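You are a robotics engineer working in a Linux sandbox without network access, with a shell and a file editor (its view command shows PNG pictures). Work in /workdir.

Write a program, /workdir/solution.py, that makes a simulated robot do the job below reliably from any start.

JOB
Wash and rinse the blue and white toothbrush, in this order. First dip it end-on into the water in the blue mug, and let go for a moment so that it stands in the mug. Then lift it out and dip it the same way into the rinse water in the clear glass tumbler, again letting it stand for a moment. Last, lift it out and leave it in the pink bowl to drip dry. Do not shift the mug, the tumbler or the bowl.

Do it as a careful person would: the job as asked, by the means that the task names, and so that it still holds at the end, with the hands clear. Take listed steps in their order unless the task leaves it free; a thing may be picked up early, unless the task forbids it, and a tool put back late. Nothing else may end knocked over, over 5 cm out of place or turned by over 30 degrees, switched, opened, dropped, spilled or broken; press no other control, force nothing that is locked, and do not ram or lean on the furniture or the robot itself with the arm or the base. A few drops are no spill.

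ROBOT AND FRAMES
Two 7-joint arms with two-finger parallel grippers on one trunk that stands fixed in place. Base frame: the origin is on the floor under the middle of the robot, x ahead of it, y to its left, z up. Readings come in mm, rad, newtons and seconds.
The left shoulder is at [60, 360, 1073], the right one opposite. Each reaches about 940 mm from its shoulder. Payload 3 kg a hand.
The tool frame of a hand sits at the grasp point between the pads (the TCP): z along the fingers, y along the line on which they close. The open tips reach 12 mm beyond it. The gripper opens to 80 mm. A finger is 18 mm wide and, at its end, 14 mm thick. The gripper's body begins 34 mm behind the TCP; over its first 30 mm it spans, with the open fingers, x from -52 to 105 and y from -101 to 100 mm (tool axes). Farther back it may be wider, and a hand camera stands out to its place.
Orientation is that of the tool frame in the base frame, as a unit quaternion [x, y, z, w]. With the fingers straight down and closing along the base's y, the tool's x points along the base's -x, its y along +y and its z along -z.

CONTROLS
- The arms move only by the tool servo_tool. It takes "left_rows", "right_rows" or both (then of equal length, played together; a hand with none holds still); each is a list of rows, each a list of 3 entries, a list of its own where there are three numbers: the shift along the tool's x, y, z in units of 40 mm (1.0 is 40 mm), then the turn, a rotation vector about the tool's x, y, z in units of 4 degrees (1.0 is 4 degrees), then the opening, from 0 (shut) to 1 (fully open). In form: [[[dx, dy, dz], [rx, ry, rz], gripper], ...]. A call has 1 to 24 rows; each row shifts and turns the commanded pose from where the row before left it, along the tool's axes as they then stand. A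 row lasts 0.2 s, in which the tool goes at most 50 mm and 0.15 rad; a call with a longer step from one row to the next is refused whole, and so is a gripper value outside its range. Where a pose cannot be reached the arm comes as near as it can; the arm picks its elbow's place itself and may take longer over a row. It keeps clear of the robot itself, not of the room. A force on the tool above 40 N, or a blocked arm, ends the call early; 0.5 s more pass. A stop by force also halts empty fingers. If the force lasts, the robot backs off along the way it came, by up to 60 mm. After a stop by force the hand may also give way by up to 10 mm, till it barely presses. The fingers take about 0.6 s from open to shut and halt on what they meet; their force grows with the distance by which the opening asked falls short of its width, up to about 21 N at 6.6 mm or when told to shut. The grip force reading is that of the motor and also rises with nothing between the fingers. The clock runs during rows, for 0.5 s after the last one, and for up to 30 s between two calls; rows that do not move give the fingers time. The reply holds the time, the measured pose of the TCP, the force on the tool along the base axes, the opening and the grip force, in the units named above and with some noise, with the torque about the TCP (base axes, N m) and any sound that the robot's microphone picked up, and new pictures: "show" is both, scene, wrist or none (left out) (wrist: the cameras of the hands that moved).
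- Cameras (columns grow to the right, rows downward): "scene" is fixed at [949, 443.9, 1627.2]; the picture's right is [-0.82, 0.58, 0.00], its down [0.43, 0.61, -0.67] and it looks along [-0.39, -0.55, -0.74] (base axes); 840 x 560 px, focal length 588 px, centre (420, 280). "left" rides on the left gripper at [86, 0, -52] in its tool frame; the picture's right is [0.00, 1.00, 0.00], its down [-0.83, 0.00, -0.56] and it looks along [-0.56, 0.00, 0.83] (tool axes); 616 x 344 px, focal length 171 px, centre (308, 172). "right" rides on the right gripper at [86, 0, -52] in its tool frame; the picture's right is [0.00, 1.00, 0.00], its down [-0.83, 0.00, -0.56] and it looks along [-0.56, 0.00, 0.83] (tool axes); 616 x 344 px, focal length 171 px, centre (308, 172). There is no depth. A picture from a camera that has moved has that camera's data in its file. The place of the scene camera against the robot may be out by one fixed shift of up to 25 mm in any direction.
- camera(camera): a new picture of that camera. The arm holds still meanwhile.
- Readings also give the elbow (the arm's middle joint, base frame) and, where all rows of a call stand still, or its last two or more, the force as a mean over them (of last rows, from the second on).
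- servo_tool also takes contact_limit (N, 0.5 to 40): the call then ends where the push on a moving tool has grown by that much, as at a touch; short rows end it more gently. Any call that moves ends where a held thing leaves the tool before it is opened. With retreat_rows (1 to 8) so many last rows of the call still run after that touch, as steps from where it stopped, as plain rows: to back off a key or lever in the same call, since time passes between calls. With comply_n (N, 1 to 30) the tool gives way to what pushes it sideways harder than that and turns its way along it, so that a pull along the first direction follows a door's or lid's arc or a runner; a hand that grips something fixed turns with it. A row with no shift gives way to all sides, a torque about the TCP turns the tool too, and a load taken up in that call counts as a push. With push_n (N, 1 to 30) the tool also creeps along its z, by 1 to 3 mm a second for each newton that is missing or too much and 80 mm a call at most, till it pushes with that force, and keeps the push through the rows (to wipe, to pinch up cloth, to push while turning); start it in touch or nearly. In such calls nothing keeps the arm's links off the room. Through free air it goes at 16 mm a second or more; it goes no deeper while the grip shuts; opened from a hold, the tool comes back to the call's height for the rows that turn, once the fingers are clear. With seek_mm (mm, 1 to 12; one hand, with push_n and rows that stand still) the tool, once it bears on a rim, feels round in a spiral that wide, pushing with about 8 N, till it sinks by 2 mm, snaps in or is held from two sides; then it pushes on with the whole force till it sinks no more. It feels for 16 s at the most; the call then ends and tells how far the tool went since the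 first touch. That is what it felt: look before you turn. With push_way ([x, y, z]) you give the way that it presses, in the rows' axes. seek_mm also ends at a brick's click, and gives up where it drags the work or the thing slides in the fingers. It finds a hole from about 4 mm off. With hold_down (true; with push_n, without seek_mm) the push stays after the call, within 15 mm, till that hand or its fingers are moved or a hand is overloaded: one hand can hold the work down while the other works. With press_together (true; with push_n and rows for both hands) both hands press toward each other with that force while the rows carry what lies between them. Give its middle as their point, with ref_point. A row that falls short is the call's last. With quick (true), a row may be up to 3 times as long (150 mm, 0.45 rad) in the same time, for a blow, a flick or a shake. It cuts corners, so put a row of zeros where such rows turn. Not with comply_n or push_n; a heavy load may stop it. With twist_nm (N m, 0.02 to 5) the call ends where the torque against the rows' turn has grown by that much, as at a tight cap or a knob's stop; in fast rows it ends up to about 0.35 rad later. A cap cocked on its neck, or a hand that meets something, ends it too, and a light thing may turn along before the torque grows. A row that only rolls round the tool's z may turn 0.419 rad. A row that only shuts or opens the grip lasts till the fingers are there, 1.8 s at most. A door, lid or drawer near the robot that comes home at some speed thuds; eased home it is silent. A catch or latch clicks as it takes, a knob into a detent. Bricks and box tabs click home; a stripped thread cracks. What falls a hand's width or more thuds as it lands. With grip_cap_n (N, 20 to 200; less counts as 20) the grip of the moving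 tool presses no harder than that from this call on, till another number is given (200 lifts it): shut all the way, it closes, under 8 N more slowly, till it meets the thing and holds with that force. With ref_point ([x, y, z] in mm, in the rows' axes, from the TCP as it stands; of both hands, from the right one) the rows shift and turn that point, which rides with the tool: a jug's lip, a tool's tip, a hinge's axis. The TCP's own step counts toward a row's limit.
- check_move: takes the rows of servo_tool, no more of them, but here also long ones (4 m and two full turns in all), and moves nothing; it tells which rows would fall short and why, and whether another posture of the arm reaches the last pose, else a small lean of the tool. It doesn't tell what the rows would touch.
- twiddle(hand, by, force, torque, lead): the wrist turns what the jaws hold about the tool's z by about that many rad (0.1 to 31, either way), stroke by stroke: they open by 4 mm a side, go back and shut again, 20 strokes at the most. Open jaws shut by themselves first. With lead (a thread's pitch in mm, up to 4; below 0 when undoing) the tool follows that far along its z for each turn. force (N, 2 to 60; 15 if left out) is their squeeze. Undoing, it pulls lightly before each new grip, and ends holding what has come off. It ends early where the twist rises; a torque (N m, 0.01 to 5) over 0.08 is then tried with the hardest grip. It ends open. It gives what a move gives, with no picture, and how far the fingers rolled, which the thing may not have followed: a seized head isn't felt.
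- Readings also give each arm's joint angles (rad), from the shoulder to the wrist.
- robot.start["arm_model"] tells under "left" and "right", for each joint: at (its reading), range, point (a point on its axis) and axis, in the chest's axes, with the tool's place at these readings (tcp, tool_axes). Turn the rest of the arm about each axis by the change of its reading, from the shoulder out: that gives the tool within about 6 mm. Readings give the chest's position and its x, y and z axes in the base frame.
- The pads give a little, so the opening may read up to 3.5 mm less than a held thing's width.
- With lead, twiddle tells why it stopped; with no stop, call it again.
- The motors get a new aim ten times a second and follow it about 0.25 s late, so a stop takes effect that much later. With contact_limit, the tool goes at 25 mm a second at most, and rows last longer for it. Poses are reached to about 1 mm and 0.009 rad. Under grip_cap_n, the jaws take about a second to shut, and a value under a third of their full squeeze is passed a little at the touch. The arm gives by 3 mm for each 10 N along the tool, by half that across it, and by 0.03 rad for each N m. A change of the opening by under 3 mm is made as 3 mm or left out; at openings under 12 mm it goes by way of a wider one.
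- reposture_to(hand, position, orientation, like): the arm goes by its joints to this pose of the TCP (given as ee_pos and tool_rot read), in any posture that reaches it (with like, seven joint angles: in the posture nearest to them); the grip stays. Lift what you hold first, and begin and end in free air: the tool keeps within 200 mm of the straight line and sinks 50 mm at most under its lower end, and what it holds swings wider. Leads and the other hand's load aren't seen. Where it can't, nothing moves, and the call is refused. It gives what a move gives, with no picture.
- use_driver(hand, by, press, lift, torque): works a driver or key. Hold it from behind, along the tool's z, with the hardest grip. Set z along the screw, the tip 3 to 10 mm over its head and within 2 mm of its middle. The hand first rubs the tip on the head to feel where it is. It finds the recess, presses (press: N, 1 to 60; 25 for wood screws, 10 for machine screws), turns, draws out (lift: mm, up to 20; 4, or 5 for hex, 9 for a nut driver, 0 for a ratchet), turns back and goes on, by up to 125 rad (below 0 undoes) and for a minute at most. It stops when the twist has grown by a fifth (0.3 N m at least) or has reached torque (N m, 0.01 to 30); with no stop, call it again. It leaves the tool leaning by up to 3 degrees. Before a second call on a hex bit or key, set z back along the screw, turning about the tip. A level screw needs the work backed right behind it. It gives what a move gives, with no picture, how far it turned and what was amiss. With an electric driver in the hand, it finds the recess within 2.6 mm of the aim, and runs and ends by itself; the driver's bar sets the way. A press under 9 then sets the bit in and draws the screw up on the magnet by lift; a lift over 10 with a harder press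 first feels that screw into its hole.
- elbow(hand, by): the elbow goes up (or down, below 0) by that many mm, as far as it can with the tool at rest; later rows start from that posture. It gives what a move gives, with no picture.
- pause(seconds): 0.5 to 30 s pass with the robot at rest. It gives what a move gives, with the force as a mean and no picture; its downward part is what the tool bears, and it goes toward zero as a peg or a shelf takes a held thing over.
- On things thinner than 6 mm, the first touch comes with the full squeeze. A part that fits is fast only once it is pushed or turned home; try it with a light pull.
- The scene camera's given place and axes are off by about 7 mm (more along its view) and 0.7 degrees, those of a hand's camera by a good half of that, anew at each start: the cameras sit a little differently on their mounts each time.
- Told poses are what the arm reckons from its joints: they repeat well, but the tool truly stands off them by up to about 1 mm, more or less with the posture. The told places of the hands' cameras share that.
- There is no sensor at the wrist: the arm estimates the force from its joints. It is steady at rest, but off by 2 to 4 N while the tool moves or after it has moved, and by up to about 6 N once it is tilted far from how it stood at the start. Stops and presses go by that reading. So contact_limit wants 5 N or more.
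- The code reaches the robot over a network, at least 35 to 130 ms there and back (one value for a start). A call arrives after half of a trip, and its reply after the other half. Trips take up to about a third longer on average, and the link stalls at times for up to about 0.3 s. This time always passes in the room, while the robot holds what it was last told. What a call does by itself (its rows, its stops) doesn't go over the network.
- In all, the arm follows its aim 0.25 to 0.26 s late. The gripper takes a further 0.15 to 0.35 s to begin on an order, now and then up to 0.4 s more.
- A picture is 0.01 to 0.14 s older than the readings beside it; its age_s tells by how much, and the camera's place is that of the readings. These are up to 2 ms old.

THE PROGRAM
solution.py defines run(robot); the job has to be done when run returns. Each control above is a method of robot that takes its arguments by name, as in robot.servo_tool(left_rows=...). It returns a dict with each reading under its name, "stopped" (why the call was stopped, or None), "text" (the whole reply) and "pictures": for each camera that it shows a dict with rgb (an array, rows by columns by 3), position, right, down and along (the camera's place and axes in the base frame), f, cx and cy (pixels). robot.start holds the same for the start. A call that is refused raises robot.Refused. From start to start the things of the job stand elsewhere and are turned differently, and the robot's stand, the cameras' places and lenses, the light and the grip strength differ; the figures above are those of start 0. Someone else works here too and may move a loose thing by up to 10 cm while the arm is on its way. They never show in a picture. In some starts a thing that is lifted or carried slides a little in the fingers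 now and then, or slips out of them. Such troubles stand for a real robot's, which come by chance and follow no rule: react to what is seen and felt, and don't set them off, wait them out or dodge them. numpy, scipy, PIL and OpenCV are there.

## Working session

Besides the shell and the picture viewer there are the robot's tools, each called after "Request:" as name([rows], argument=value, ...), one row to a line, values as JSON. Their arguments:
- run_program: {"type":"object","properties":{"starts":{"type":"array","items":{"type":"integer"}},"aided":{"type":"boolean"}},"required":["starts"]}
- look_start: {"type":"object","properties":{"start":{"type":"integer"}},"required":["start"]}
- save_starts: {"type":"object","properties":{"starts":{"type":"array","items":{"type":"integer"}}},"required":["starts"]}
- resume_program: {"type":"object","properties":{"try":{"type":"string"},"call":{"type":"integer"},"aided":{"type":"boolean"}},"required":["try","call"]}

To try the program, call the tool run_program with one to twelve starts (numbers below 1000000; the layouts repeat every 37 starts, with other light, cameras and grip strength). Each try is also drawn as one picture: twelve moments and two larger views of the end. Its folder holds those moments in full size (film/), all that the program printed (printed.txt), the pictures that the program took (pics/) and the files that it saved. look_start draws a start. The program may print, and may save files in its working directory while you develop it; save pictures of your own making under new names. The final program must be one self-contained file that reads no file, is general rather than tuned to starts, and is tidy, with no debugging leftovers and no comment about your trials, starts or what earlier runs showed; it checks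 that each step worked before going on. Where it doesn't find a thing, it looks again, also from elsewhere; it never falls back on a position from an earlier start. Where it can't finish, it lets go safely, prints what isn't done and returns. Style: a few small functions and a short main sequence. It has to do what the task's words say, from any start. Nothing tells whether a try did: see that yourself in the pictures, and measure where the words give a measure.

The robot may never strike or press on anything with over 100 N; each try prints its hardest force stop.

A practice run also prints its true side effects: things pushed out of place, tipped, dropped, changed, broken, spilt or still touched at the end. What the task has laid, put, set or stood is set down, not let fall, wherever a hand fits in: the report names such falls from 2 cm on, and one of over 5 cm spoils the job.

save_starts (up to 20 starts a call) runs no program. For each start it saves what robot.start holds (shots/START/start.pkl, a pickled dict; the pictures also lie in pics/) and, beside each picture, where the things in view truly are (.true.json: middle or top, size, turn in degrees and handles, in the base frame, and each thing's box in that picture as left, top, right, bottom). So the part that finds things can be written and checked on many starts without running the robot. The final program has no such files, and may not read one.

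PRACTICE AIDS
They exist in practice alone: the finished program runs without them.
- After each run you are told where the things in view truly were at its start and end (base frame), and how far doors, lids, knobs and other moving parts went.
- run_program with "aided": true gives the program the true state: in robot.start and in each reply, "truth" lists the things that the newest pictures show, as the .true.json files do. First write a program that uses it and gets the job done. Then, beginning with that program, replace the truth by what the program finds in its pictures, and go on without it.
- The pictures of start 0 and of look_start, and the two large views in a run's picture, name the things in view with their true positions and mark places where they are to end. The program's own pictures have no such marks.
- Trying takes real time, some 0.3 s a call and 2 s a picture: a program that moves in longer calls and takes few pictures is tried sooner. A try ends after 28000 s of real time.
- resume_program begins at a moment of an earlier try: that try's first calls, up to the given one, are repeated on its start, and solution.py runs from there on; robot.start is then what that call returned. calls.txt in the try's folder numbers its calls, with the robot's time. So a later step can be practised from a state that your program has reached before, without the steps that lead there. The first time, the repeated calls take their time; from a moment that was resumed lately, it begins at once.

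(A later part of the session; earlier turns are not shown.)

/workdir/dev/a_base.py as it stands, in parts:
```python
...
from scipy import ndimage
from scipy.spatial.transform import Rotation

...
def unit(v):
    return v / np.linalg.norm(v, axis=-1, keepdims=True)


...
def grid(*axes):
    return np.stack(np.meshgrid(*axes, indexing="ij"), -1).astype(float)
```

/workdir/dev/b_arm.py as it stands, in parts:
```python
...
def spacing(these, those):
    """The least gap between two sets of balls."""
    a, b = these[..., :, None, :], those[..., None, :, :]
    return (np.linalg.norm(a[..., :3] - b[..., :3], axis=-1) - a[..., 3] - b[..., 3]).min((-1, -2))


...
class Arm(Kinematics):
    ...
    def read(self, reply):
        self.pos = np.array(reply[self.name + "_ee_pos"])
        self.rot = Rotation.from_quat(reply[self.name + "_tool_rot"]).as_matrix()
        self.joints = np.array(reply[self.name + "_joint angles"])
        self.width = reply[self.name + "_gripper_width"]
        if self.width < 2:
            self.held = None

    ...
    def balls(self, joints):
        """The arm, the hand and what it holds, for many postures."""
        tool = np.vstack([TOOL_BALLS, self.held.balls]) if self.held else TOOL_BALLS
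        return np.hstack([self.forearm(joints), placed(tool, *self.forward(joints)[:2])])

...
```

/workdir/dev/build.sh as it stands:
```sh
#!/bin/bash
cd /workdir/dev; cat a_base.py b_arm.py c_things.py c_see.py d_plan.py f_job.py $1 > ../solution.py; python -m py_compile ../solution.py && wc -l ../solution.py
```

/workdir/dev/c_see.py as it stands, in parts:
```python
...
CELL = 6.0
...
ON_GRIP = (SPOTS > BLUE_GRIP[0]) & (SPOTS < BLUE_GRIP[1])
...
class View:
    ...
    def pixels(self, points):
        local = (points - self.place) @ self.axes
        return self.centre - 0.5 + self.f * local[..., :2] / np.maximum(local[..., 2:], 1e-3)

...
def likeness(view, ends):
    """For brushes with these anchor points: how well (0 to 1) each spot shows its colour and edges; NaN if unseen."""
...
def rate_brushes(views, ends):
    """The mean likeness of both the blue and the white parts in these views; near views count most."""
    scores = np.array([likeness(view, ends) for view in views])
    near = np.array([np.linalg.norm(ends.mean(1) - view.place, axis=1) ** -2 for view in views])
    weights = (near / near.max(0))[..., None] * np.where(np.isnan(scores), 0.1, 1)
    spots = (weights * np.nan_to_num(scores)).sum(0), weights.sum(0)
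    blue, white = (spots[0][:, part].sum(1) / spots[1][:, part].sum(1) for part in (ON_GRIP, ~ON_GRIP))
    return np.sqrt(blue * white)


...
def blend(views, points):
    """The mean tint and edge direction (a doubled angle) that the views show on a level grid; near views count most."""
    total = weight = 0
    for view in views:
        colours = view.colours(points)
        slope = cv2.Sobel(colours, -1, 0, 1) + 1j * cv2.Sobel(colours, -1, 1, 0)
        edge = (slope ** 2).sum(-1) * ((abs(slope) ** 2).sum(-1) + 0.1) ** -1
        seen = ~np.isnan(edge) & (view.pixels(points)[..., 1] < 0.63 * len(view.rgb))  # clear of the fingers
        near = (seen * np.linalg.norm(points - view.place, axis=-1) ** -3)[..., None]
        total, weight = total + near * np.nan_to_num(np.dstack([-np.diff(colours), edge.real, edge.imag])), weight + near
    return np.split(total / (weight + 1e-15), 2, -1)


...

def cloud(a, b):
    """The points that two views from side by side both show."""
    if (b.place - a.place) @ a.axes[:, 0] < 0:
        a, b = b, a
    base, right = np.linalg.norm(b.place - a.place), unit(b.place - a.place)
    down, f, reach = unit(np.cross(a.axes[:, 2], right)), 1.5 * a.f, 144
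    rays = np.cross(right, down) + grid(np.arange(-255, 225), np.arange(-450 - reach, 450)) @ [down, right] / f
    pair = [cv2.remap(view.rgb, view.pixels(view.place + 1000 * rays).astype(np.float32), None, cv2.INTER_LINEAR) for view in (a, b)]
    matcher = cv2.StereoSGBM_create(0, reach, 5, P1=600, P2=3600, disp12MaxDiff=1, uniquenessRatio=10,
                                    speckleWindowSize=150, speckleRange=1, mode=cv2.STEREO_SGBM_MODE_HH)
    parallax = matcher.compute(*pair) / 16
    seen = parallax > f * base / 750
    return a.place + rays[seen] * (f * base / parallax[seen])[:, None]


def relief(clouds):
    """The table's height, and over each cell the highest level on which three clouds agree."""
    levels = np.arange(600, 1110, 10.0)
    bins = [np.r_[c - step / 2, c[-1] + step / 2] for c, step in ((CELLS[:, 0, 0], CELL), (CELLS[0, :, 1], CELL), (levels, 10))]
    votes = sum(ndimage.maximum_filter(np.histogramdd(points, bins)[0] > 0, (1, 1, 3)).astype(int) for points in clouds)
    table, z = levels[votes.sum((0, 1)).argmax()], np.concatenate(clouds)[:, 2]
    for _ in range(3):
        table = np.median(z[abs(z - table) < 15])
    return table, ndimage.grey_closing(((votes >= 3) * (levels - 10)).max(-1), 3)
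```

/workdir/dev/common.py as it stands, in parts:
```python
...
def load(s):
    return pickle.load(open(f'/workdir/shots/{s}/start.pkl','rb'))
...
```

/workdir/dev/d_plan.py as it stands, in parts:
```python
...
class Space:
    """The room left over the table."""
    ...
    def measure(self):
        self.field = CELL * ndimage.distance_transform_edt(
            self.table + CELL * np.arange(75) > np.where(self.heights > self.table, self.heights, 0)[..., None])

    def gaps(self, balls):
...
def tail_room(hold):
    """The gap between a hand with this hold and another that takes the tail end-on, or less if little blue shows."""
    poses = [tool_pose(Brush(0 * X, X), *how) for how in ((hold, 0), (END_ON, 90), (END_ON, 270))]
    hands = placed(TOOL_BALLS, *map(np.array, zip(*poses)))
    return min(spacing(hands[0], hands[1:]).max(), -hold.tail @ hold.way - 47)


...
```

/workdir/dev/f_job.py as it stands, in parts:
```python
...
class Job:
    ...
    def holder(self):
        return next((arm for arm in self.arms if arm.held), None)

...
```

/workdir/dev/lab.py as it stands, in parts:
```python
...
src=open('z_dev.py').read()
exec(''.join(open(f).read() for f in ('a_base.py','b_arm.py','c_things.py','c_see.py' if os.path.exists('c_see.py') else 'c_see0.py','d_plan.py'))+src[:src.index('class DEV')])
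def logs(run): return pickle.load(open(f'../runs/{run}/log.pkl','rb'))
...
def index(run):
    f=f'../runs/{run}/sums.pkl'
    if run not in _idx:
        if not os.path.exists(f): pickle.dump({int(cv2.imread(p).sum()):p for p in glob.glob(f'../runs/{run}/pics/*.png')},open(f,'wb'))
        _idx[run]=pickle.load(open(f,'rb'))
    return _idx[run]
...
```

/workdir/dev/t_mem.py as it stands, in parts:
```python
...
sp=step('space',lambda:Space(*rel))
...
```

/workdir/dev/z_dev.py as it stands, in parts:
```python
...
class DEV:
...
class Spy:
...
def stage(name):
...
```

View /workdir/dev/z.jpg

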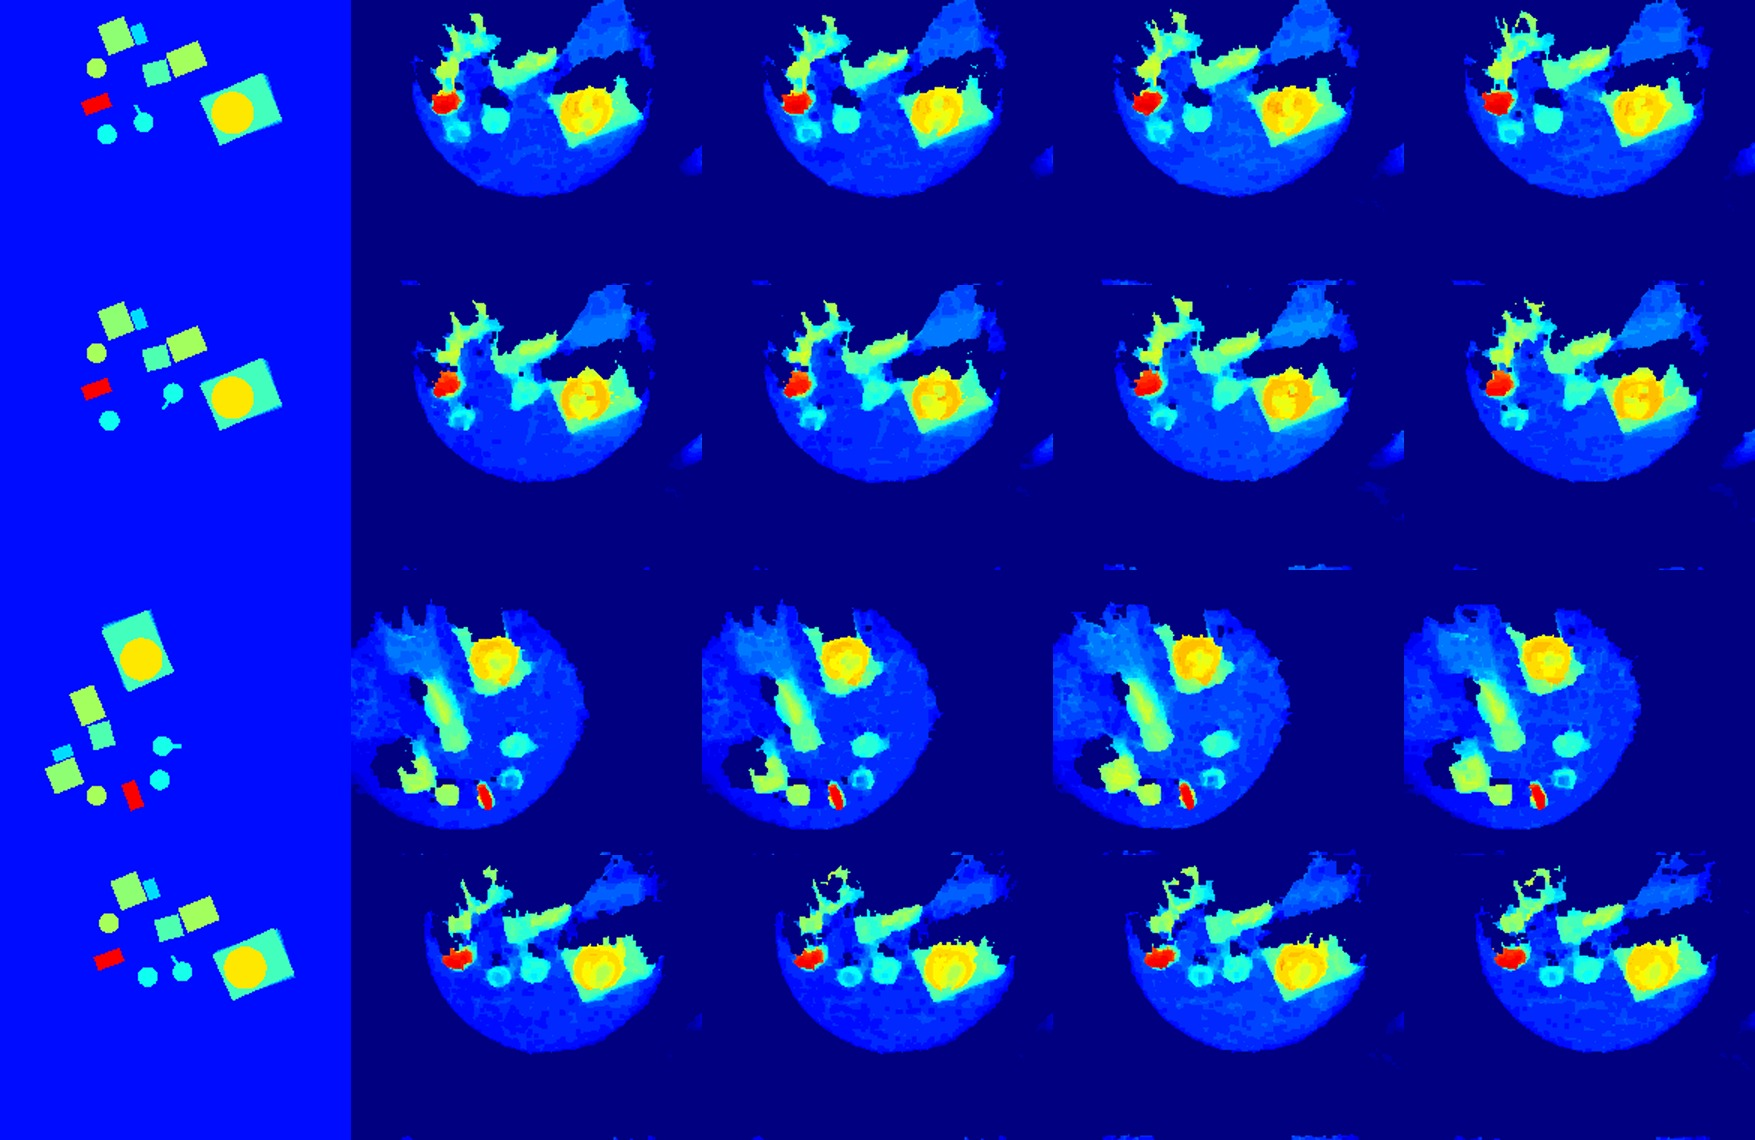

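```bash
cd /workdir/dev; python - <<'E'
def sub(f,a,b):
    s=open(f).read(); assert s.count(a)==1,(f,a); open(f,'w').write(s.replace(a,b))
sub('c_see.py','''    parallax = matcher.compute(*pair) / 16
    seen = parallax > f * base / 750
    return a.place + rays[seen] * (f * base / parallax[seen])[:, None]
''','''    parallax = np.vstack([matcher.compute(*strips) for strips in zip(*(np.split(image, 4) for image in pair))]) / 16
    seen = parallax > f * base / 750
    return (a.place + rays[seen] * (f * base / parallax[seen])[:, None]).astype(np.float32)
''')
sub('c_see.py','''    votes = sum(ndimage.maximum_filter(np.histogramdd(points, bins)[0] > 0, (1, 1, 3)).astype(int) for points in clouds)
    table, z = levels[votes.sum((0, 1)).argmax()], np.concatenate(clouds)[:, 2]
    for _ in range(3):
        table = np.median(z[abs(z - table) < 15])
''','''    votes = sum(ndimage.maximum_filter(np.histogramdd(points, bins)[0] > 0, (1, 1, 3)).astype(np.uint8) for points in clouds)
    table, z = levels[votes.sum((0, 1)).argmax()], np.concatenate([points[:, 2] for points in clouds])
    for _ in range(3):
        table = float(np.median(z[abs(z - table) < 15]))
''')
sub('c_see.py','''    scores = np.array([likeness(view, ends) for view in views])
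    near = np.array([np.linalg.norm(ends.mean(1) - view.place, axis=1) ** -2 for view in views])
    weights = (near / near.max(0))[..., None] * np.where(np.isnan(scores), 0.1, 1)
    spots = (weights * np.nan_to_num(scores)).sum(0), weights.sum(0)
    blue, white = (spots[0][:, part].sum(1) / spots[1][:, part].sum(1) for part in (ON_GRIP, ~ON_GRIP))
''','''    total = weight = 0
    for view in views:
        score = np.vstack([likeness(view, ends[i:i + 500]) for i in range(0, len(ends), 500)])
        near = np.linalg.norm(ends.mean(1) - view.place, axis=1, keepdims=True) ** -2 * np.where(np.isnan(score), 0.1, 1)
        total, weight = total + near * np.nan_to_num(score), weight + near
    blue, white = (total[:, part].sum(1) / weight[:, part].sum(1) for part in (ON_GRIP, ~ON_GRIP))
''')
sub('d_plan.py','''        self.field = CELL * ndimage.distance_transform_edt(
            self.table + CELL * np.arange(75) > np.where(self.heights > self.table, self.heights, 0)[..., None])
''','''        """Work out the distance to the nearest thing, for each cell and level."""
        levels = CELL * np.arange(75, dtype=np.float32)
        squares = np.full((*self.heights.shape, len(levels)), 300 ** 2, np.float32)
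        for level in levels[levels < self.heights.max() - self.table]:
            aside = CELL * cv2.distanceTransform(np.uint8(self.heights <= self.table + level), cv2.DIST_L2, cv2.DIST_MASK_PRECISE)
            np.minimum(squares, aside[..., None] ** 2 + (levels - level) ** 2, out=squares)
        self.field = np.sqrt(squares)
''')
sub('b_arm.py','''    """The least gap between two sets of balls."""
    a, b = these[..., :, None, :], those[..., None, :, :]
    return (np.linalg.norm(a[..., :3] - b[..., :3], axis=-1) - a[..., 3] - b[..., 3]).min((-1, -2))
''','''    """The least gap between a set of balls, or each of many sets, and another."""
    gaps = cdist(these.reshape(-1, 4)[:, :3], those[:, :3])
    gaps -= those[:, 3]
    return (gaps.min(1).reshape(these.shape[:-1]) - these[..., 3]).min(-1)
''')
sub('d_plan.py','spacing(hands[0], hands[1:])','spacing(hands[1:], hands[0])')
sub('a_base.py','from scipy.spatial.transform','from scipy.spatial.distance import cdist\nfrom scipy.spatial.transform')
E
python t_mem.py; python - <<'E'
from lab import *
e=[e for e in logs('016_start124') if e['fn']=='relief'][0]; sp=Space(*e['out'])
old=CELL*ndimage.distance_transform_edt(sp.table+CELL*np.arange(75)>np.where(sp.heights>sp.table,sp.heights,0)[...,None])
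print(abs(old.clip(0,300)-sp.field).max(), sp.field.dtype, sp.table)
E
```

```text
imports (94, 94)
arms           peak/now MB (204, 125) cpu 2.2
views          peak/now MB (181, 181) cpu 0.4
clouds         peak/now MB (327, 216) cpu 12.4
relief         peak/now MB (253, 253) cpu 0.6
space          peak/now MB (208, 208) cpu 0.5
mug            peak/now MB (264, 210) cpu 3.0
add            peak/now MB (223, 223) cpu 0.5
tumbler        peak/now MB (287, 240) cpu 9.9
add            peak/now MB (240, 240) cpu 0.5
pink bowl      peak/now MB (254, 210) cpu 13.4
add            peak/now MB (223, 223) cpu 0.5
search         peak/now MB (225, 225) cpu 13.0
puts           peak/now MB (224, 224) cpu 1.7
pick           peak/now MB (224, 224) cpu 2.0
handover       peak/now MB (224, 224) cpu 1.5
route          peak/now MB (246, 224) cpu 0.3
relay          peak/now MB (224, 224) cpu 0.9
rim            peak/now MB (224, 224) cpu 0.1
fit            peak/now MB (224, 224) cpu 1.1
4.4270510670685326e-05 float32 749.4464410679323
```

```bash
cd /workdir/dev; python - <<'E'
s=open('c_see.py').read()
i=s.index('def cloud(a, b):'); j=s.index('def relief(')
s=s[:i]+'''def cloud(a, b):
    """The points that two views from side by side both show; matched strip by strip to spare memory."""
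    if (b.place - a.place) @ a.axes[:, 0] < 0:
        a, b = b, a
    base, right = np.linalg.norm(b.place - a.place), unit(b.place - a.place)
    down, f, reach = unit(np.cross(a.axes[:, 2], right)), 1.5 * a.f, 144
    matcher = cv2.StereoSGBM_create(0, reach, 5, P1=600, P2=3600, disp12MaxDiff=1, uniquenessRatio=10,
                                    speckleWindowSize=150, speckleRange=1, mode=cv2.STEREO_SGBM_MODE_HH)
    points = []
    for rows in np.split(np.arange(-255, 225), 4):
        rays = np.cross(right, down) + grid(rows, np.arange(-450 - reach, 450)) @ [down, right] / f
        maps = [view.pixels(view.place + 1000 * rays).astype(np.float32) for view in (a, b)]
        parallax = matcher.compute(*(cv2.remap(view.rgb, where, None, cv2.INTER_LINEAR) for view, where in zip((a, b), maps))) / 16
        seen = parallax > f * base / 750
        points.append(a.place + rays[seen] * (f * base / parallax[seen])[:, None])
    return np.vstack(points).astype(np.float32)


'''+s[j:]
open('c_see.py','w').write(s)
E
python t_mem.py | head -9; grep -n -B3 -A12 "fingers have missed" ../runs/016_start129/trace.txt | cut -c1-220 | head -60; sed -n '14,45p' ../runs/016_start129/trace.txt | cut -c1-200
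```

```text
imports (94, 94)
arms           peak/now MB (204, 125) cpu 2.5
views          peak/now MB (181, 181) cpu 0.7
clouds         peak/now MB (292, 229) cpu 18.5
relief         peak/now MB (261, 261) cpu 0.9
space          peak/now MB (216, 216) cpu 0.7
mug            peak/now MB (264, 218) cpu 3.4
add            peak/now MB (230, 230) cpu 0.5
tumbler        peak/now MB (291, 239) cpu 10.4
37-24 servo_tool 86.0 None ([655.0, 66.0, 770.0], 0.0) ([401.0, -401.0, 1259.0], 39.9) ([665.0, 135.0, 754.0], -98.0, 2, [750.0, 767.0])
38-25 servo_tool 87.9 None ([655.0, 66.0, 771.0], 39.9) ([401.0, -401.0, 1259.0], 39.9) ([665.0, 135.0, 754.0], -98.0, 0, [750.0, 767.0])
39-26 servo_tool 90.1 None ([656.0, 68.0, 859.0], 39.9) ([401.0, -401.0, 1259.0], 39.9) ([665.0, 135.0, 754.0], -98.0, 0, [750.0, 767.0])
40:!! /pick/grasp the fingers have missed the brush
41:!! /pick the fingers have missed the brush
42-== /glance
43-27 pause 92.1 None ([656.0, 68.0, 859.0], 39.9) ([401.0, -401.0, 1259.0], 39.9) ([665.0, 135.0, 754.0], -98.0, 0, [750.0, 767.0])
44-28 camera None None ([665.0, 135.0, 754.0], -98.0, 0, [750.0, 767.0])
45-29 camera None None ([665.0, 135.0, 754.0], -98.0, 0, [750.0, 767.0])
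46-    search_brush /glance 2 score 0.94 [674. 192. 754.] [-0.14 -0.99  0.01] err [ 1. -0.  0.] [ 1. -0.  1.] [ 1. -0.  2.]
47-== /pick
48-== /pick/grasp
49-== /pick/grasp/hover ('left', 0.13, array([657.,  68., 764.]), array([112.,  -0.,  57.]), array([-0.93,  0.  , -0.37]))
50-30 servo_tool 104.8 None ([657.0, 67.0, 864.0], 39.9) ([401.0, -401.0, 1259.0], 39.9) ([665.0, 135.0, 754.0], -98.0, 0, [750.0, 767.0])
51-31 camera None None ([665.0, 135.0, 754.0], -98.0, 0, [750.0, 767.0])
52-32 servo_tool 106.6 None ([612.0, 74.0, 864.0], 39.9) ([401.0, -401.0, 1259.0], 39.9) ([665.0, 135.0, 754.0], -98.0, 0, [750.0, 767.0])
53-33 camera None None ([665.0, 135.0, 754.0], -98.0, 0, [750.0, 767.0])
11 servo_tool 23.7 None ([740.0, 215.0, 1140.0], 79.9) ([740.0, -216.0, 1140.0], 79.9) ([654.0, 136.0, 754.0], -91.0, 0, [750.0, 767.0])
12 servo_tool 25.5 None ([740.0, 290.0, 1140.0], 79.9) ([739.0, -140.0, 1140.0], 79.9) ([654.0, 136.0, 754.0], -91.0, 0, [750.0, 767.0])
    find_vessel mug [ 643. -102.  843.] err [ 1.6 -1.7 -1.6]
    find_vessel tumbler [771. 128. 840.] err [ 2.3 -0.1 -1.6]
    find_vessel pink bowl [ 834. -233.  936.] err [-0.6 -3.4 -0.6]
    search_brush /survey 24 score 0.72 [660. 191. 753.] [-0.03 -1.    0.  ] err [ 5. -2. -1.] [ 4. -2. -1.] [ 2. -2. -1.]
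== /pick
13 servo_tool 59.2 None ([740.0, 290.0, 1140.0], 79.9) ([401.0, -401.0, 1259.0], 39.9) ([654.0, 136.0, 754.0], -91.0, 0, [750.0, 767.0])
== /pick/grasp
== /pick/grasp/hover ('left', 0.13, array([657.,  66., 764.]), array([112.,  -0.,  57.]), array([-0.93,  0.  , -0.37]))
14 servo_tool 69.1 None ([656.0, 66.0, 864.0], 39.9) ([401.0, -401.0, 1259.0], 39.9) ([654.0, 136.0, 754.0], -91.0, 0, [750.0, 767.0])
15 camera None None ([654.0, 136.0, 754.0], -91.0, 0, [750.0, 767.0])
16 servo_tool 70.9 None ([614.0, 82.0, 864.0], 39.9) ([401.0, -401.0, 1259.0], 39.9) ([654.0, 136.0, 754.0], -91.0, 0, [750.0, 767.0])
17 camera None None ([654.0, 136.0, 754.0], -91.0, 0, [750.0, 767.0])
    fit_brush /pick/grasp 2 score 0.94 [657. 192. 756.] [-0.02 -1.   -0.03] err [ 2. -1.  1.] [ 2. -1. -1.] [ 1. -1. -4.]
18 servo_tool 74.6 None ([655.0, 68.0, 823.0], 39.9) ([401.0, -401.0, 1259.0], 39.9) ([654.0, 136.0, 754.0], -91.0, 0, [750.0, 767.0])
19 camera None None ([654.0, 136.0, 754.0], -91.0, 0, [750.0, 767.0])
    fit_brush /pick/grasp 3 score 0.95 [656. 192. 754.] [-0.01 -1.    0.02] err [ 1. -1.  1.] [ 1. -1.  2.] [ 2. -1.  4.]
20 servo_tool 78.5 None ([655.0, 67.0, 771.0], 39.9) ([401.0, -401.0, 1259.0], 39.9) ([654.0, 136.0, 754.0], -91.0, 0, [750.0, 767.0])
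21 camera None None ([654.0, 136.0, 754.0], -91.0, 0, [750.0, 767.0])
    fit_brush /pick/grasp 4 score 0.96 [656. 192. 755.] [-0.01 -1.    0.01] err [ 1. -1.  1.] [ 1. -1.  2.] [ 2. -1.  3.]
22 servo_tool 82.8 stopped in row 10 (left hand): the force on the tool changed by as much as was asked; the commanded pose now lies on the row's line, as far along as the tool got ([655.0, 67.0, 765.
23 servo_tool 84.2 None ([654.0, 67.0, 766.0], 39.9) ([401.0, -401.0, 1259.0], 39.9) ([654.0, 136.0, 754.0], -91.0, 0, [750.0, 767.0])
24 servo_tool 86.0 None ([655.0, 66.0, 770.0], 0.0) ([401.0, -401.0, 1259.0], 39.9) ([665.0, 135.0, 754.0], -98.0, 2, [750.0, 767.0])
25 servo_tool 87.9 None ([655.0, 66.0, 771.0], 39.9) ([401.0, -401.0, 1259.0], 39.9) ([665.0, 135.0, 754.0], -98.0, 0, [750.0, 767.0])
26 servo_tool 90.1 None ([656.0, 68.0, 859.0], 39.9) ([401.0, -401.0, 1259.0], 39.9) ([665.0, 135.0, 754.0], -98.0, 0, [750.0, 767.0])
!! /pick/grasp the fingers have missed the brush
!! /pick the fingers have missed the brush
== /glance
27 pause 92.1 None ([656.0, 68.0, 859.0], 39.9) ([401.0, -401.0, 1259.0], 39.9) ([665.0, 135.0, 754.0], -98.0, 0, [750.0, 767.0])
28 camera None None ([665.0, 135.0, 754.0], -98.0, 0, [750.0, 767.0])
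29 camera None None ([665.0, 135.0, 754.0], -98.0, 0, [750.0, 767.0])Traceback (most recent call last):
  File "/workdir/dev/t_mem.py", line 17, in <module>
    v.rim=step(v.name,lambda:find_vessel(V,v,vs[:i],sp.table)); step('add',lambda:sp.add(v))
                                                                ~~~~^^^^^^^^^^^^^^^^^^^^^^^^
  File "/workdir/dev/t_mem.py", line 5, in step
                                                                                ~~~~~^^^^^^^^^^^^^^^^^^^^^^^^^^^^^^^^^^^^^^^^^^^^^^^^^^^^^^^^^^^^^^^^^^^^^^^^^^^^^^
BrokenPipeError: [Errno 32] Broken pipe
Exception ignored on flushing sys.stdout:
BrokenPipeError: [Errno 32] Broken pipe
```

```bash
cd /workdir/dev; for r in 016_start127 016_start124; do grep -A18 -E "^53 " ../runs/$r/trace.txt | cut -c1-210; done
```

```text
53 camera None None ([777.0, 55.0, 869.0], 25.0, 91, [755.0, 921.0])
54 servo_tool 171.7 None ([691.0, 64.0, 946.0], 40.2) ([400.0, -400.0, 1258.0], 39.8) ([777.0, 55.0, 869.0], 25.0, 91, [755.0, 921.0])
55 camera None None ([777.0, 55.0, 869.0], 25.0, 91, [755.0, 921.0])
    fit_brush /pick/grasp 2 score 0.83 [747.  46. 922.] [ 0.5   0.18 -0.85] err [-1.  3.  5.] [-1. -1.  4.] [-1. -7.  2.]
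56 servo_tool 175.5 None ([737.0, 42.0, 937.0], 40.2) ([400.0, -400.0, 1258.0], 39.8) ([777.0, 55.0, 869.0], 25.0, 91, [755.0, 921.0])
57 camera None None ([777.0, 55.0, 869.0], 25.0, 91, [755.0, 921.0])
    fit_brush /pick/grasp 3 score 0.84 [747.  47. 923.] [ 0.5   0.17 -0.85] err [-1.  4.  6.] [-1. -2.  4.] [-2. -8.  2.]
58 servo_tool 179.3 None ([756.0, 49.0, 906.0], 40.2) ([400.0, -400.0, 1258.0], 39.8) ([777.0, 55.0, 869.0], 25.0, 91, [755.0, 921.0])
59 camera None None ([777.0, 55.0, 869.0], 25.0, 91, [755.0, 921.0])
    fit_brush /pick/grasp 4 score 0.83 [748.  47. 922.] [ 0.5   0.17 -0.85] err [-0.  4.  5.] [-1. -2.  4.] [-1. -8.  2.]
60 servo_tool 182.2 None ([759.0, 50.0, 900.0], 40.2) ([400.0, -400.0, 1258.0], 39.8) ([777.0, 55.0, 869.0], 25.0, 91, [755.0, 921.0])
61 servo_tool 183.7 None ([758.0, 50.0, 901.0], 9.4) ([399.0, -400.0, 1258.0], 39.8) ([777.0, 55.0, 870.0], 23.0, 99, [755.0, 922.0])
62 servo_tool 186.6 None ([733.0, 46.0, 1016.0], 9.4) ([400.0, -400.0, 1258.0], 39.8) ([751.0, 47.0, 981.0], 13.0, 103, [860.0, 1034.0])
== /put
== /put/hover ('left', 0.68, array([611.,  68., 919.]), array([  2.,   0., -24.]), array([0., 0., 1.]))
63 servo_tool 193.2 None ([609.0, 53.0, 1024.0], 9.0) ([400.0, -400.0, 1258.0], 39.8) ([613.0, 64.0, 984.0], 77.0, 86, [857.0, 1040.0])
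64 camera None None ([613.0, 64.0, 984.0], 77.0, 86, [857.0, 1040.0])
    fit_brush /put 1 score 0.95 [ 608.   47. 1040.] [ 0.09  0.32 -0.94] err [-1.  2.  3.] [-0. -0.  2.] [ 0. -3.  1.]
    find_rim tumbler [619. 122. 843.] err [-1.3  0.7  0.8]
53 camera None None ([768.0, 93.0, 870.0], 49.0, 96, [755.0, 921.0])
54 servo_tool 160.2 None ([687.0, 64.0, 945.0], 39.6) ([400.0, -400.0, 1260.0], 39.8) ([768.0, 93.0, 870.0], 49.0, 96, [755.0, 921.0])
55 camera None None ([768.0, 93.0, 870.0], 49.0, 96, [755.0, 921.0])
    fit_brush /pick/grasp 2 score 0.81 [747.  71. 919.] [ 0.39  0.39 -0.83] err [0. 1. 2.] [ 2. -2.  2.] [ 4. -6.  1.]
56 servo_tool 164.0 None ([740.0, 64.0, 933.0], 39.6) ([400.0, -400.0, 1260.0], 39.8) ([768.0, 93.0, 870.0], 49.0, 96, [755.0, 921.0])
57 camera None None ([768.0, 93.0, 870.0], 49.0, 96, [755.0, 921.0])
    fit_brush /pick/grasp 3 score 0.81 [747.  71. 921.] [ 0.39  0.38 -0.84] err [0. 2. 4.] [ 2. -2.  2.] [ 3. -6.  1.]
58 servo_tool 167.8 None ([754.0, 77.0, 904.0], 39.6) ([400.0, -400.0, 1260.0], 39.8) ([768.0, 93.0, 870.0], 49.0, 96, [755.0, 921.0])
59 camera None None ([768.0, 93.0, 870.0], 49.0, 96, [755.0, 921.0])
    fit_brush /pick/grasp 4 score 0.82 [747.  72. 921.] [ 0.39  0.38 -0.84] err [1. 2. 3.] [ 2. -2.  2.] [ 3. -7.  0.]
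60 servo_tool 171.3 None ([756.0, 80.0, 899.0], 39.6) ([400.0, -400.0, 1260.0], 39.8) ([768.0, 93.0, 870.0], 49.0, 96, [755.0, 921.0])
61 servo_tool 172.9 None ([756.0, 80.0, 899.0], 9.4) ([400.0, -400.0, 1260.0], 39.8) ([770.0, 92.0, 870.0], 46.0, 100, [755.0, 922.0])
62 servo_tool 176.0 None ([735.0, 62.0, 1013.0], 9.4) ([400.0, -400.0, 1260.0], 39.8) ([750.0, 75.0, 984.0], 45.0, 101, [869.0, 1035.0])
== /put
== /put/hover ('left', 0.66, array([724., 230., 917.]), array([  2.,   0., -24.]), array([0., 0., 1.]))
63 servo_tool 180.4 None ([716.0, 216.0, 1023.0], 9.4) ([400.0, -400.0, 1260.0], 39.8) ([724.0, 229.0, 991.0], 62.0, 98, [868.0, 1046.0])
64 camera None None ([724.0, 229.0, 991.0], 62.0, 98, [868.0, 1046.0])
    fit_brush /put 1 score 0.92 [ 710.  209. 1041.] [ 0.25  0.37 -0.89] err [-1.  2. -1.] [ 2. -0. -1.] [ 6. -3. -2.]
    find_rim tumbler [750. 274. 841.] err [ 0.6 -0.4 -0.6]
```

```bash
cd /workdir/dev; cat > z_stress.py <<'E'


_spy_getattr = Spy.__getattr__
class ST: rng = None; drop_at = None; count = 0; resurvey = False; job = None
def _ga(s, name):
    call = _spy_getattr(s, name)
    if name != 'servo_tool': return call
    def g(**k):
        arm = ST.job and ST.job.holder()
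        key = arm and arm.name + '_rows'
        if arm and key in k and ST.drop_at is not None and DEV.stage.endswith('/hover') and 'grasp' not in DEV.stage:
            if DEV.seq.count('put') == ST.drop_at:
                ST.drop_at = None
                rows = k[key]; n = max(1, int(len(rows) * ST.rng.uniform(.15, .95)))
                call(**{key: rows[:n]})
                r = call(**{key: [[[0, 0, 0], [0, 0, 0], 0.35]] * 4})
                print(DEV.n, 'FORCED DROP', DEV.stage, np.round(r[arm.name + '_ee_pos']))
                return call(**{key: [[[0, 0, 0], [0, 0, 0], 0]] * 4})
        return call(**k)
    return g
Spy.__getattr__ = _ga
_stand_in = Job.stand_in
def stand_in(self, vessels):
    if ST.job is None:
        ST.job = self; ST.rng = np.random.default_rng(int(abs(self.arms[0].pos).sum() * 1000) + SALT)
        mode = ST.rng.integers(MODES)
        if mode == 4: ST.resurvey = True
        else: ST.drop_at = int(mode)
    ok = _stand_in(self, vessels)
    if ST.resurvey and ok: self.brush = None; ok = _stand_in(self, vessels)
    return ok
Job.stand_in = stand_in
SALT = 0; MODES = 5
E
./build.sh "z_dev.py z_stress.py"; python - <<'E'
import pickle,numpy as np
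print({s:int(np.random.default_rng(int(abs(np.array(pickle.load(open(f'/workdir/shots/{s}/start.pkl','rb'))['left_ee_pos'])).sum()*1000)).integers(5)) for s in list(range(311,333))+[343,347,351,357,361,371]})
print({s:s%37 for s in list(range(311,333))+[343,347,351,357,361,371]})
E
```

```text
1047 ../solution.py
{311: 3, 312: 2, 313: 2, 314: 2, 315: 0, 316: 0, 317: 3, 318: 2, 319: 3, 320: 0, 321: 1, 322: 3, 323: 4, 324: 3, 325: 0, 326: 2, 327: 2, 328: 4, 329: 0, 330: 4, 331: 3, 332: 4, 343: 1, 347: 0, 351: 2, 357: 3, 361: 2, 371: 2}
{311: 15, 312: 16, 313: 17, 314: 18, 315: 19, 316: 20, 317: 21, 318: 22, 319: 23, 320: 24, 321: 25, 322: 26, 323: 27, 324: 28, 325: 29, 326: 30, 327: 31, 328: 32, 329: 33, 330: 34, 331: 35, 332: 36, 343: 10, 347: 14, 351: 18, 357: 24, 361: 28, 371: 1}
```

Request:
run_program(starts=[311,315,321,323,326,328,329,331,343,361], aided=true)

```text
start 311: the program ran to its end; ended at 495 s after 163 calls; force stops 0; side effects: detail brush was dropped, not set down; toothbrush was let fall 16 cm into its place; picture: runs/017_start311/film.png
truly, at the start (base frame, mm): toothbrush middle [588.0, 26.0, 758.0], turned -96.0 degrees; mug middle [680.0, 189.0, 797.0], turned -73.0 degrees; tumbler middle [775.0, 57.0, 796.0], turned -97.0 degrees; pink bowl middle [835.0, -230.0, 899.0], turned 90.0 degrees; spray bottle trigger middle [857.0, 350.0, 975.0], turned to -0.0 degrees (shut 0.0, open 20.0)
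truly, at the end (base frame, mm): toothbrush middle [769.0, -153.0, 875.0], turned -55.0 degrees; mug middle [680.0, 189.0, 797.0], turned -73.0 degrees; tumbler middle [775.0, 57.0, 796.0], turned -97.0 degrees; pink bowl middle [835.0, -230.0, 899.0], turned 90.0 degrees
truly, parts that move: spray bottle trigger turns from 0 (shut) to 20 (open) degrees: -0 at the start, -0 to -0 on the way, -0 at the end
19 ERR /pick/grasp 3 0.54 [42. 23. -1.] [52. 22.  2.]
On the way to the mug: the brush has moved.
96 FORCED DROP /put/hover [ 705. -169. 1078.]
On the way to the pink bowl: the brush has slipped out of the fingers.
100 ERR /glance 2 0.47 [-58. 438. -54.] [-180.  340. -210.]
On the way to the pink bowl: the brush is not to be seen.
On the way to the pink bowl: the brush is not to be seen.
On the way to the pink bowl: the brush is not to be seen.
On the way to the pink bowl: the brush is not to be seen.
161 ERR find_vessel pink bowl [-7.2  1.4  2.8]
On the way to the pink bowl: the brush is not to be seen.
Not done: putting the brush in the pink bowl.
surv pick!21 glan pick hand put pick put pick put!97 glan pick!106 surv!119 surv!133 surv!147 surv!161 with

start 315: the program ran to its end; ended at 297 s after 116 calls; force stops 0; side effects: none; picture: runs/017_start315/film.png
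truly, at the start (base frame, mm): toothbrush middle [615.0, -124.0, 758.0], turned -126.0 degrees; mug middle [841.0, 60.0, 797.0], turned 125.0 degrees; tumbler middle [670.0, 280.0, 796.0], turned -16.0 degrees; pink bowl middle [835.0, -180.0, 899.0], turned 90.0 degrees; spray bottle trigger middle [857.0, 399.0, 975.0], turned to -0.0 degrees (shut 0.0, open 20.0); book middle [850.0, -212.0, 842.0], turned 114.0 degrees
truly, at the end (base frame, mm): toothbrush middle [795.0, -176.0, 922.0], turned 0.0 degrees; mug middle [841.0, 59.0, 797.0], turned 122.0 degrees; tumbler middle [670.0, 280.0, 796.0], turned -16.0 degrees; pink bowl middle [835.0, -180.0, 899.0], turned 90.0 degrees
truly, parts that move: spray bottle trigger turns from 0 (shut) to 20 (open) degrees: -0 at the start, -0 to -0 on the way, -0 at the end; dial scale pan slides from -2 (shut) to 20 (open) mm: -0 at the start, -0 to -0 on the way, -0 at the end
27 FORCED DROP /hand_over/hover [643. -12. 940.]
On the way to the mug: the brush has slipped out of the fingers.
surv pick hand!28 glan pick hand put pick put pick put with

start 321: the program ran to its end; ended at 318 s after 128 calls; force stops 0; side effects: none; picture: runs/017_start321/film.png
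truly, at the start (base frame, mm): toothbrush middle [610.0, -137.0, 758.0], turned 77.0 degrees; mug middle [845.0, 122.0, 797.0], turned -81.0 degrees; tumbler middle [686.0, 166.0, 796.0], turned -77.0 degrees; pink bowl middle [835.0, -230.0, 899.0], turned 90.0 degrees; spray bottle trigger middle [857.0, 349.0, 975.0], turned to -0.0 degrees (shut 0.0, open 20.0)
truly, at the end (base frame, mm): toothbrush middle [800.0, -215.0, 922.0], turned -21.0 degrees; mug middle [845.0, 122.0, 797.0], turned -81.0 degrees; tumbler middle [686.0, 166.0, 796.0], turned -77.0 degrees; pink bowl middle [835.0, -230.0, 899.0], turned 90.0 degrees
truly, parts that move: spray bottle trigger turns from 0 (shut) to 20 (open) degrees: -0 at the start, -0 to -0 on the way, -0 at the end; dial scale pan slides from -2 (shut) to 20 (open) mm: -0 at the start, -0 to -0 on the way, -0 at the end
26 STOP /hand_over/hover stopped in row 24 (right hand): the held thing left the tool; the commanded pose
On the way to the mug: the brush has slipped out of the fingers.
59 FORCED DROP /put/hover [ 775.  108. 1028.]
On the way to the mug: the brush has slipped out of the fingers.
surv pick hand!26 glan pick hand put!60 glan pick put pick put pick put with

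start 323: the program ran to its end; ended at 430 s after 138 calls; force stops 0; side effects: none; picture: runs/017_start323/film.png
truly, at the start (base frame, mm): toothbrush middle [618.0, 2.0, 758.0], turned -106.0 degrees; mug middle [726.0, 17.0, 797.0], turned -175.0 degrees; tumbler middle [864.0, 183.0, 796.0], turned 48.0 degrees; pink bowl middle [835.0, -180.0, 899.0], turned 90.0 degrees; spray bottle trigger middle [857.0, 399.0, 975.0], turned to -0.0 degrees (shut 0.0, open 20.0); book middle [850.0, -212.0, 842.0], turned 114.0 degrees
truly, at the end (base frame, mm): toothbrush middle [795.0, -177.0, 922.0], turned 0.0 degrees; mug middle [727.0, 16.0, 797.0], turned -178.0 degrees; tumbler middle [866.0, 182.0, 796.0], turned 45.0 degrees; pink bowl middle [835.0, -180.0, 899.0], turned 90.0 degrees
truly, parts that move: spray bottle trigger turns from 0 (shut) to 20 (open) degrees: -0 at the start, -0 to -0 on the way, -0 at the end; dial scale pan slides from -2 (shut) to 20 (open) mm: -0 at the start, -0 to -0 on the way, -0 at the end
surv pick hand put surv pick put surv pick put surv with

start 326: the program ran to its end; ended at 372 s after 152 calls; force stops 0; side effects: none; picture: runs/017_start326/film.png
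truly, at the start (base frame, mm): toothbrush middle [607.0, 144.0, 758.0], turned 95.0 degrees; mug middle [877.0, 87.0, 797.0], turned 98.0 degrees; tumbler middle [691.0, 221.0, 796.0], turned 18.0 degrees; pink bowl middle [835.0, -230.0, 899.0], turned 90.0 degrees; spray bottle trigger middle [857.0, 349.0, 975.0], turned to -0.0 degrees (shut 0.0, open 20.0)
truly, at the end (base frame, mm): toothbrush middle [795.0, -221.0, 919.0], turned -17.0 degrees; mug middle [877.0, 87.0, 797.0], turned 98.0 degrees; tumbler middle [691.0, 221.0, 796.0], turned 18.0 degrees; pink bowl middle [835.0, -230.0, 899.0], turned 90.0 degrees
truly, parts that move: spray bottle trigger turns from 0 (shut) to 20 (open) degrees: -0 at the start, -0 to -0 on the way, -0 at the end; dial scale pan slides from -2 (shut) to 20 (open) mm: -0 at the start, -0 to -0 on the way, -0 at the end
84 FORCED DROP /put/hover [ 676.  145. 1040.]
On the way to the tumbler: the brush has slipped out of the fingers.
surv pick lay_ glan pick hand put pick put!85 glan pick hand put pick put with

start 328: the program ran to its end; ended at 432 s after 137 calls; force stops 0; side effects: none; picture: runs/017_start328/film.png
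truly, at the start (base frame, mm): toothbrush middle [591.0, -58.0, 758.0], turned -147.0 degrees; mug middle [843.0, 193.0, 797.0], turned 109.0 degrees; tumbler middle [750.0, 372.0, 796.0], turned 67.0 degrees; pink bowl middle [835.0, -180.0, 899.0], turned 90.0 degrees; book middle [850.0, -212.0, 842.0], turned 114.0 degrees; spray bottle trigger middle [857.0, 399.0, 975.0], turned to -0.0 degrees (shut 0.0, open 20.0)
truly, at the end (base frame, mm): toothbrush middle [795.0, -178.0, 923.0], turned 2.0 degrees; mug middle [843.0, 193.0, 797.0], turned 109.0 degrees; tumbler middle [750.0, 372.0, 796.0], turned 67.0 degrees; pink bowl middle [835.0, -180.0, 899.0], turned 90.0 degrees
truly, parts that move: spray bottle trigger turns from 0 (shut) to 20 (open) degrees: -0 at the start, -0 to -0 on the way, -0 at the end; dial scale pan slides from -2 (shut) to 20 (open) mm: -0 at the start, -0 to -0 on the way, -0 at the end
surv pick hand put surv pick put surv pick put surv with

start 329: the program ran to its end; ended at 284 s after 115 calls; force stops 0; side effects: none; picture: runs/017_start329/film.png
truly, at the start (base frame, mm): toothbrush middle [668.0, -142.0, 758.0], turned 97.0 degrees; mug middle [799.0, 63.0, 797.0], turned -77.0 degrees; tumbler middle [642.0, 150.0, 796.0], turned -79.0 degrees; pink bowl middle [835.0, -230.0, 899.0], turned 90.0 degrees; spray bottle trigger middle [857.0, 350.0, 975.0], turned to -0.0 degrees (shut 0.0, open 20.0); spray bottle middle [870.0, 315.0, 885.0], turned -70.0 degrees
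truly, at the end (base frame, mm): toothbrush middle [796.0, -218.0, 919.0], turned -19.0 degrees; mug middle [799.0, 63.0, 797.0], turned -77.0 degrees; tumbler middle [642.0, 150.0, 796.0], turned -79.0 degrees; pink bowl middle [835.0, -230.0, 899.0], turned 90.0 degrees
truly, parts that move: spray bottle trigger turns from 0 (shut) to 20 (open) degrees: -0 at the start, -0 to -0 on the way, -0 at the end
27 FORCED DROP /hand_over/hover [673. -79. 981.]
On the way to the mug: the brush has slipped out of the fingers.
surv pick hand!28 glan pick hand put pick put pick put with

start 331: the program ran to its end; ended at 280 s after 122 calls; force stops 0; side effects: none; picture: runs/017_start331/film.png
truly, at the start (base frame, mm): toothbrush middle [698.0, 229.0, 758.0], turned 162.0 degrees; mug middle [649.0, -186.0, 797.0], turned -90.0 degrees; tumbler middle [823.0, -27.0, 796.0], turned -22.0 degrees; pink bowl middle [835.0, -230.0, 899.0], turned 90.0 degrees; spray bottle trigger middle [857.0, 350.0, 975.0], turned to -0.0 degrees (shut 0.0, open 20.0)
truly, at the end (base frame, mm): toothbrush middle [817.0, -194.0, 918.0], turned -63.0 degrees; mug middle [649.0, -186.0, 797.0], turned -89.0 degrees; tumbler middle [825.0, -26.0, 796.0], turned -19.0 degrees; pink bowl middle [835.0, -230.0, 899.0], turned 90.0 degrees
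truly, parts that move: spray bottle trigger turns from 0 (shut) to 20 (open) degrees: -0 at the start, -0 to -0 on the way, -0 at the end; dial scale pan slides from -2 (shut) to 20 (open) mm: -0 at the start, -0 to -0 on the way, -0 at the end
19 ERR /pick/grasp 3 0.57 [-30. -50.   1.] [-25. -31.  -0.]
On the way to the mug: the brush has moved.
93 MOVED tumbler [823.0, -27.0, 796.0] [824.0, -25.0, 796.0]
96 FORCED DROP /put/hover [ 731.    3. 1014.]
On the way to the pink bowl: the brush has slipped out of the fingers.
surv pick!21 glan pick hand put pick put pick put!97 glan pick put with

start 343: the program ran to its end; ended at 449 s after 165 calls; force stops 0; side effects: none; picture: runs/017_start343/film.png
truly, at the start (base frame, mm): toothbrush middle [617.0, -28.0, 758.0], turned 23.0 degrees; mug middle [864.0, 147.0, 797.0], turned -74.0 degrees; tumbler middle [690.0, 126.0, 796.0], turned -121.0 degrees; pink bowl middle [835.0, -230.0, 899.0], turned 90.0 degrees; spray bottle trigger middle [857.0, 350.0, 975.0], turned to -0.0 degrees (shut 0.0, open 20.0); spray bottle middle [870.0, 315.0, 885.0], turned -70.0 degrees
truly, at the end (base frame, mm): toothbrush middle [794.0, -224.0, 921.0], turned -20.0 degrees; mug middle [864.0, 147.0, 797.0], turned -74.0 degrees; tumbler middle [690.0, 126.0, 796.0], turned -121.0 degrees; pink bowl middle [835.0, -230.0, 899.0], turned 90.0 degrees
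truly, parts that move: spray bottle trigger turns from 0 (shut) to 20 (open) degrees: -0 at the start, -0 to -0 on the way, -0 at the end; dial scale pan slides from -2 (shut) to 20 (open) mm: -0 at the start, -0 to -0 on the way, -0 at the end
43 FORCED DROP /put/hover [ 731.   50. 1096.]
On the way to the mug: the brush has slipped out of the fingers.
47 ERR /glance 2 0.36 [ 568. -468.   -1.] [ 351. -246.    4.]
On the way to the mug: the place is out of reach or too cramped.
surv pick hand put!44 glan pick!47 surv pick lay_ glan pick hand put pick put pick put with

start 361: the program ran to its end; ended at 273 s after 113 calls; force stops 0; side effects: none; picture: runs/017_start361/film.png
truly, at the start (base frame, mm): toothbrush middle [671.0, 271.0, 758.0], turned 47.0 degrees; mug middle [833.0, 55.0, 797.0], turned 107.0 degrees; tumbler middle [696.0, 83.0, 796.0], turned -63.0 degrees; pink bowl middle [835.0, -180.0, 899.0], turned 90.0 degrees; spray bottle trigger middle [857.0, 399.0, 975.0], turned to -0.0 degrees (shut 0.0, open 20.0); spray bottle middle [870.0, 365.0, 885.0], turned -70.0 degrees; book middle [850.0, -212.0, 842.0], turned 114.0 degrees
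truly, at the end (base frame, mm): toothbrush middle [802.0, -155.0, 919.0], turned -40.0 degrees; mug middle [833.0, 56.0, 797.0], turned 108.0 degrees; tumbler middle [696.0, 83.0, 796.0], turned -63.0 degrees; pink bowl middle [835.0, -180.0, 899.0], turned 90.0 degrees
truly, parts that move: spray bottle trigger turns from 0 (shut) to 20 (open) degrees: -0 at the start, -0 to -0 on the way, -0 at the end; dial scale pan slides from -2 (shut) to 20 (open) mm: -0 at the start, -0 to -0 on the way, -0 at the end
65 FORCED DROP /put/hover [ 635.  110. 1032.]
On the way to the tumbler: the brush has slipped out of the fingers.
surv pick hand put pick put!66 glan pick put pick put with
```

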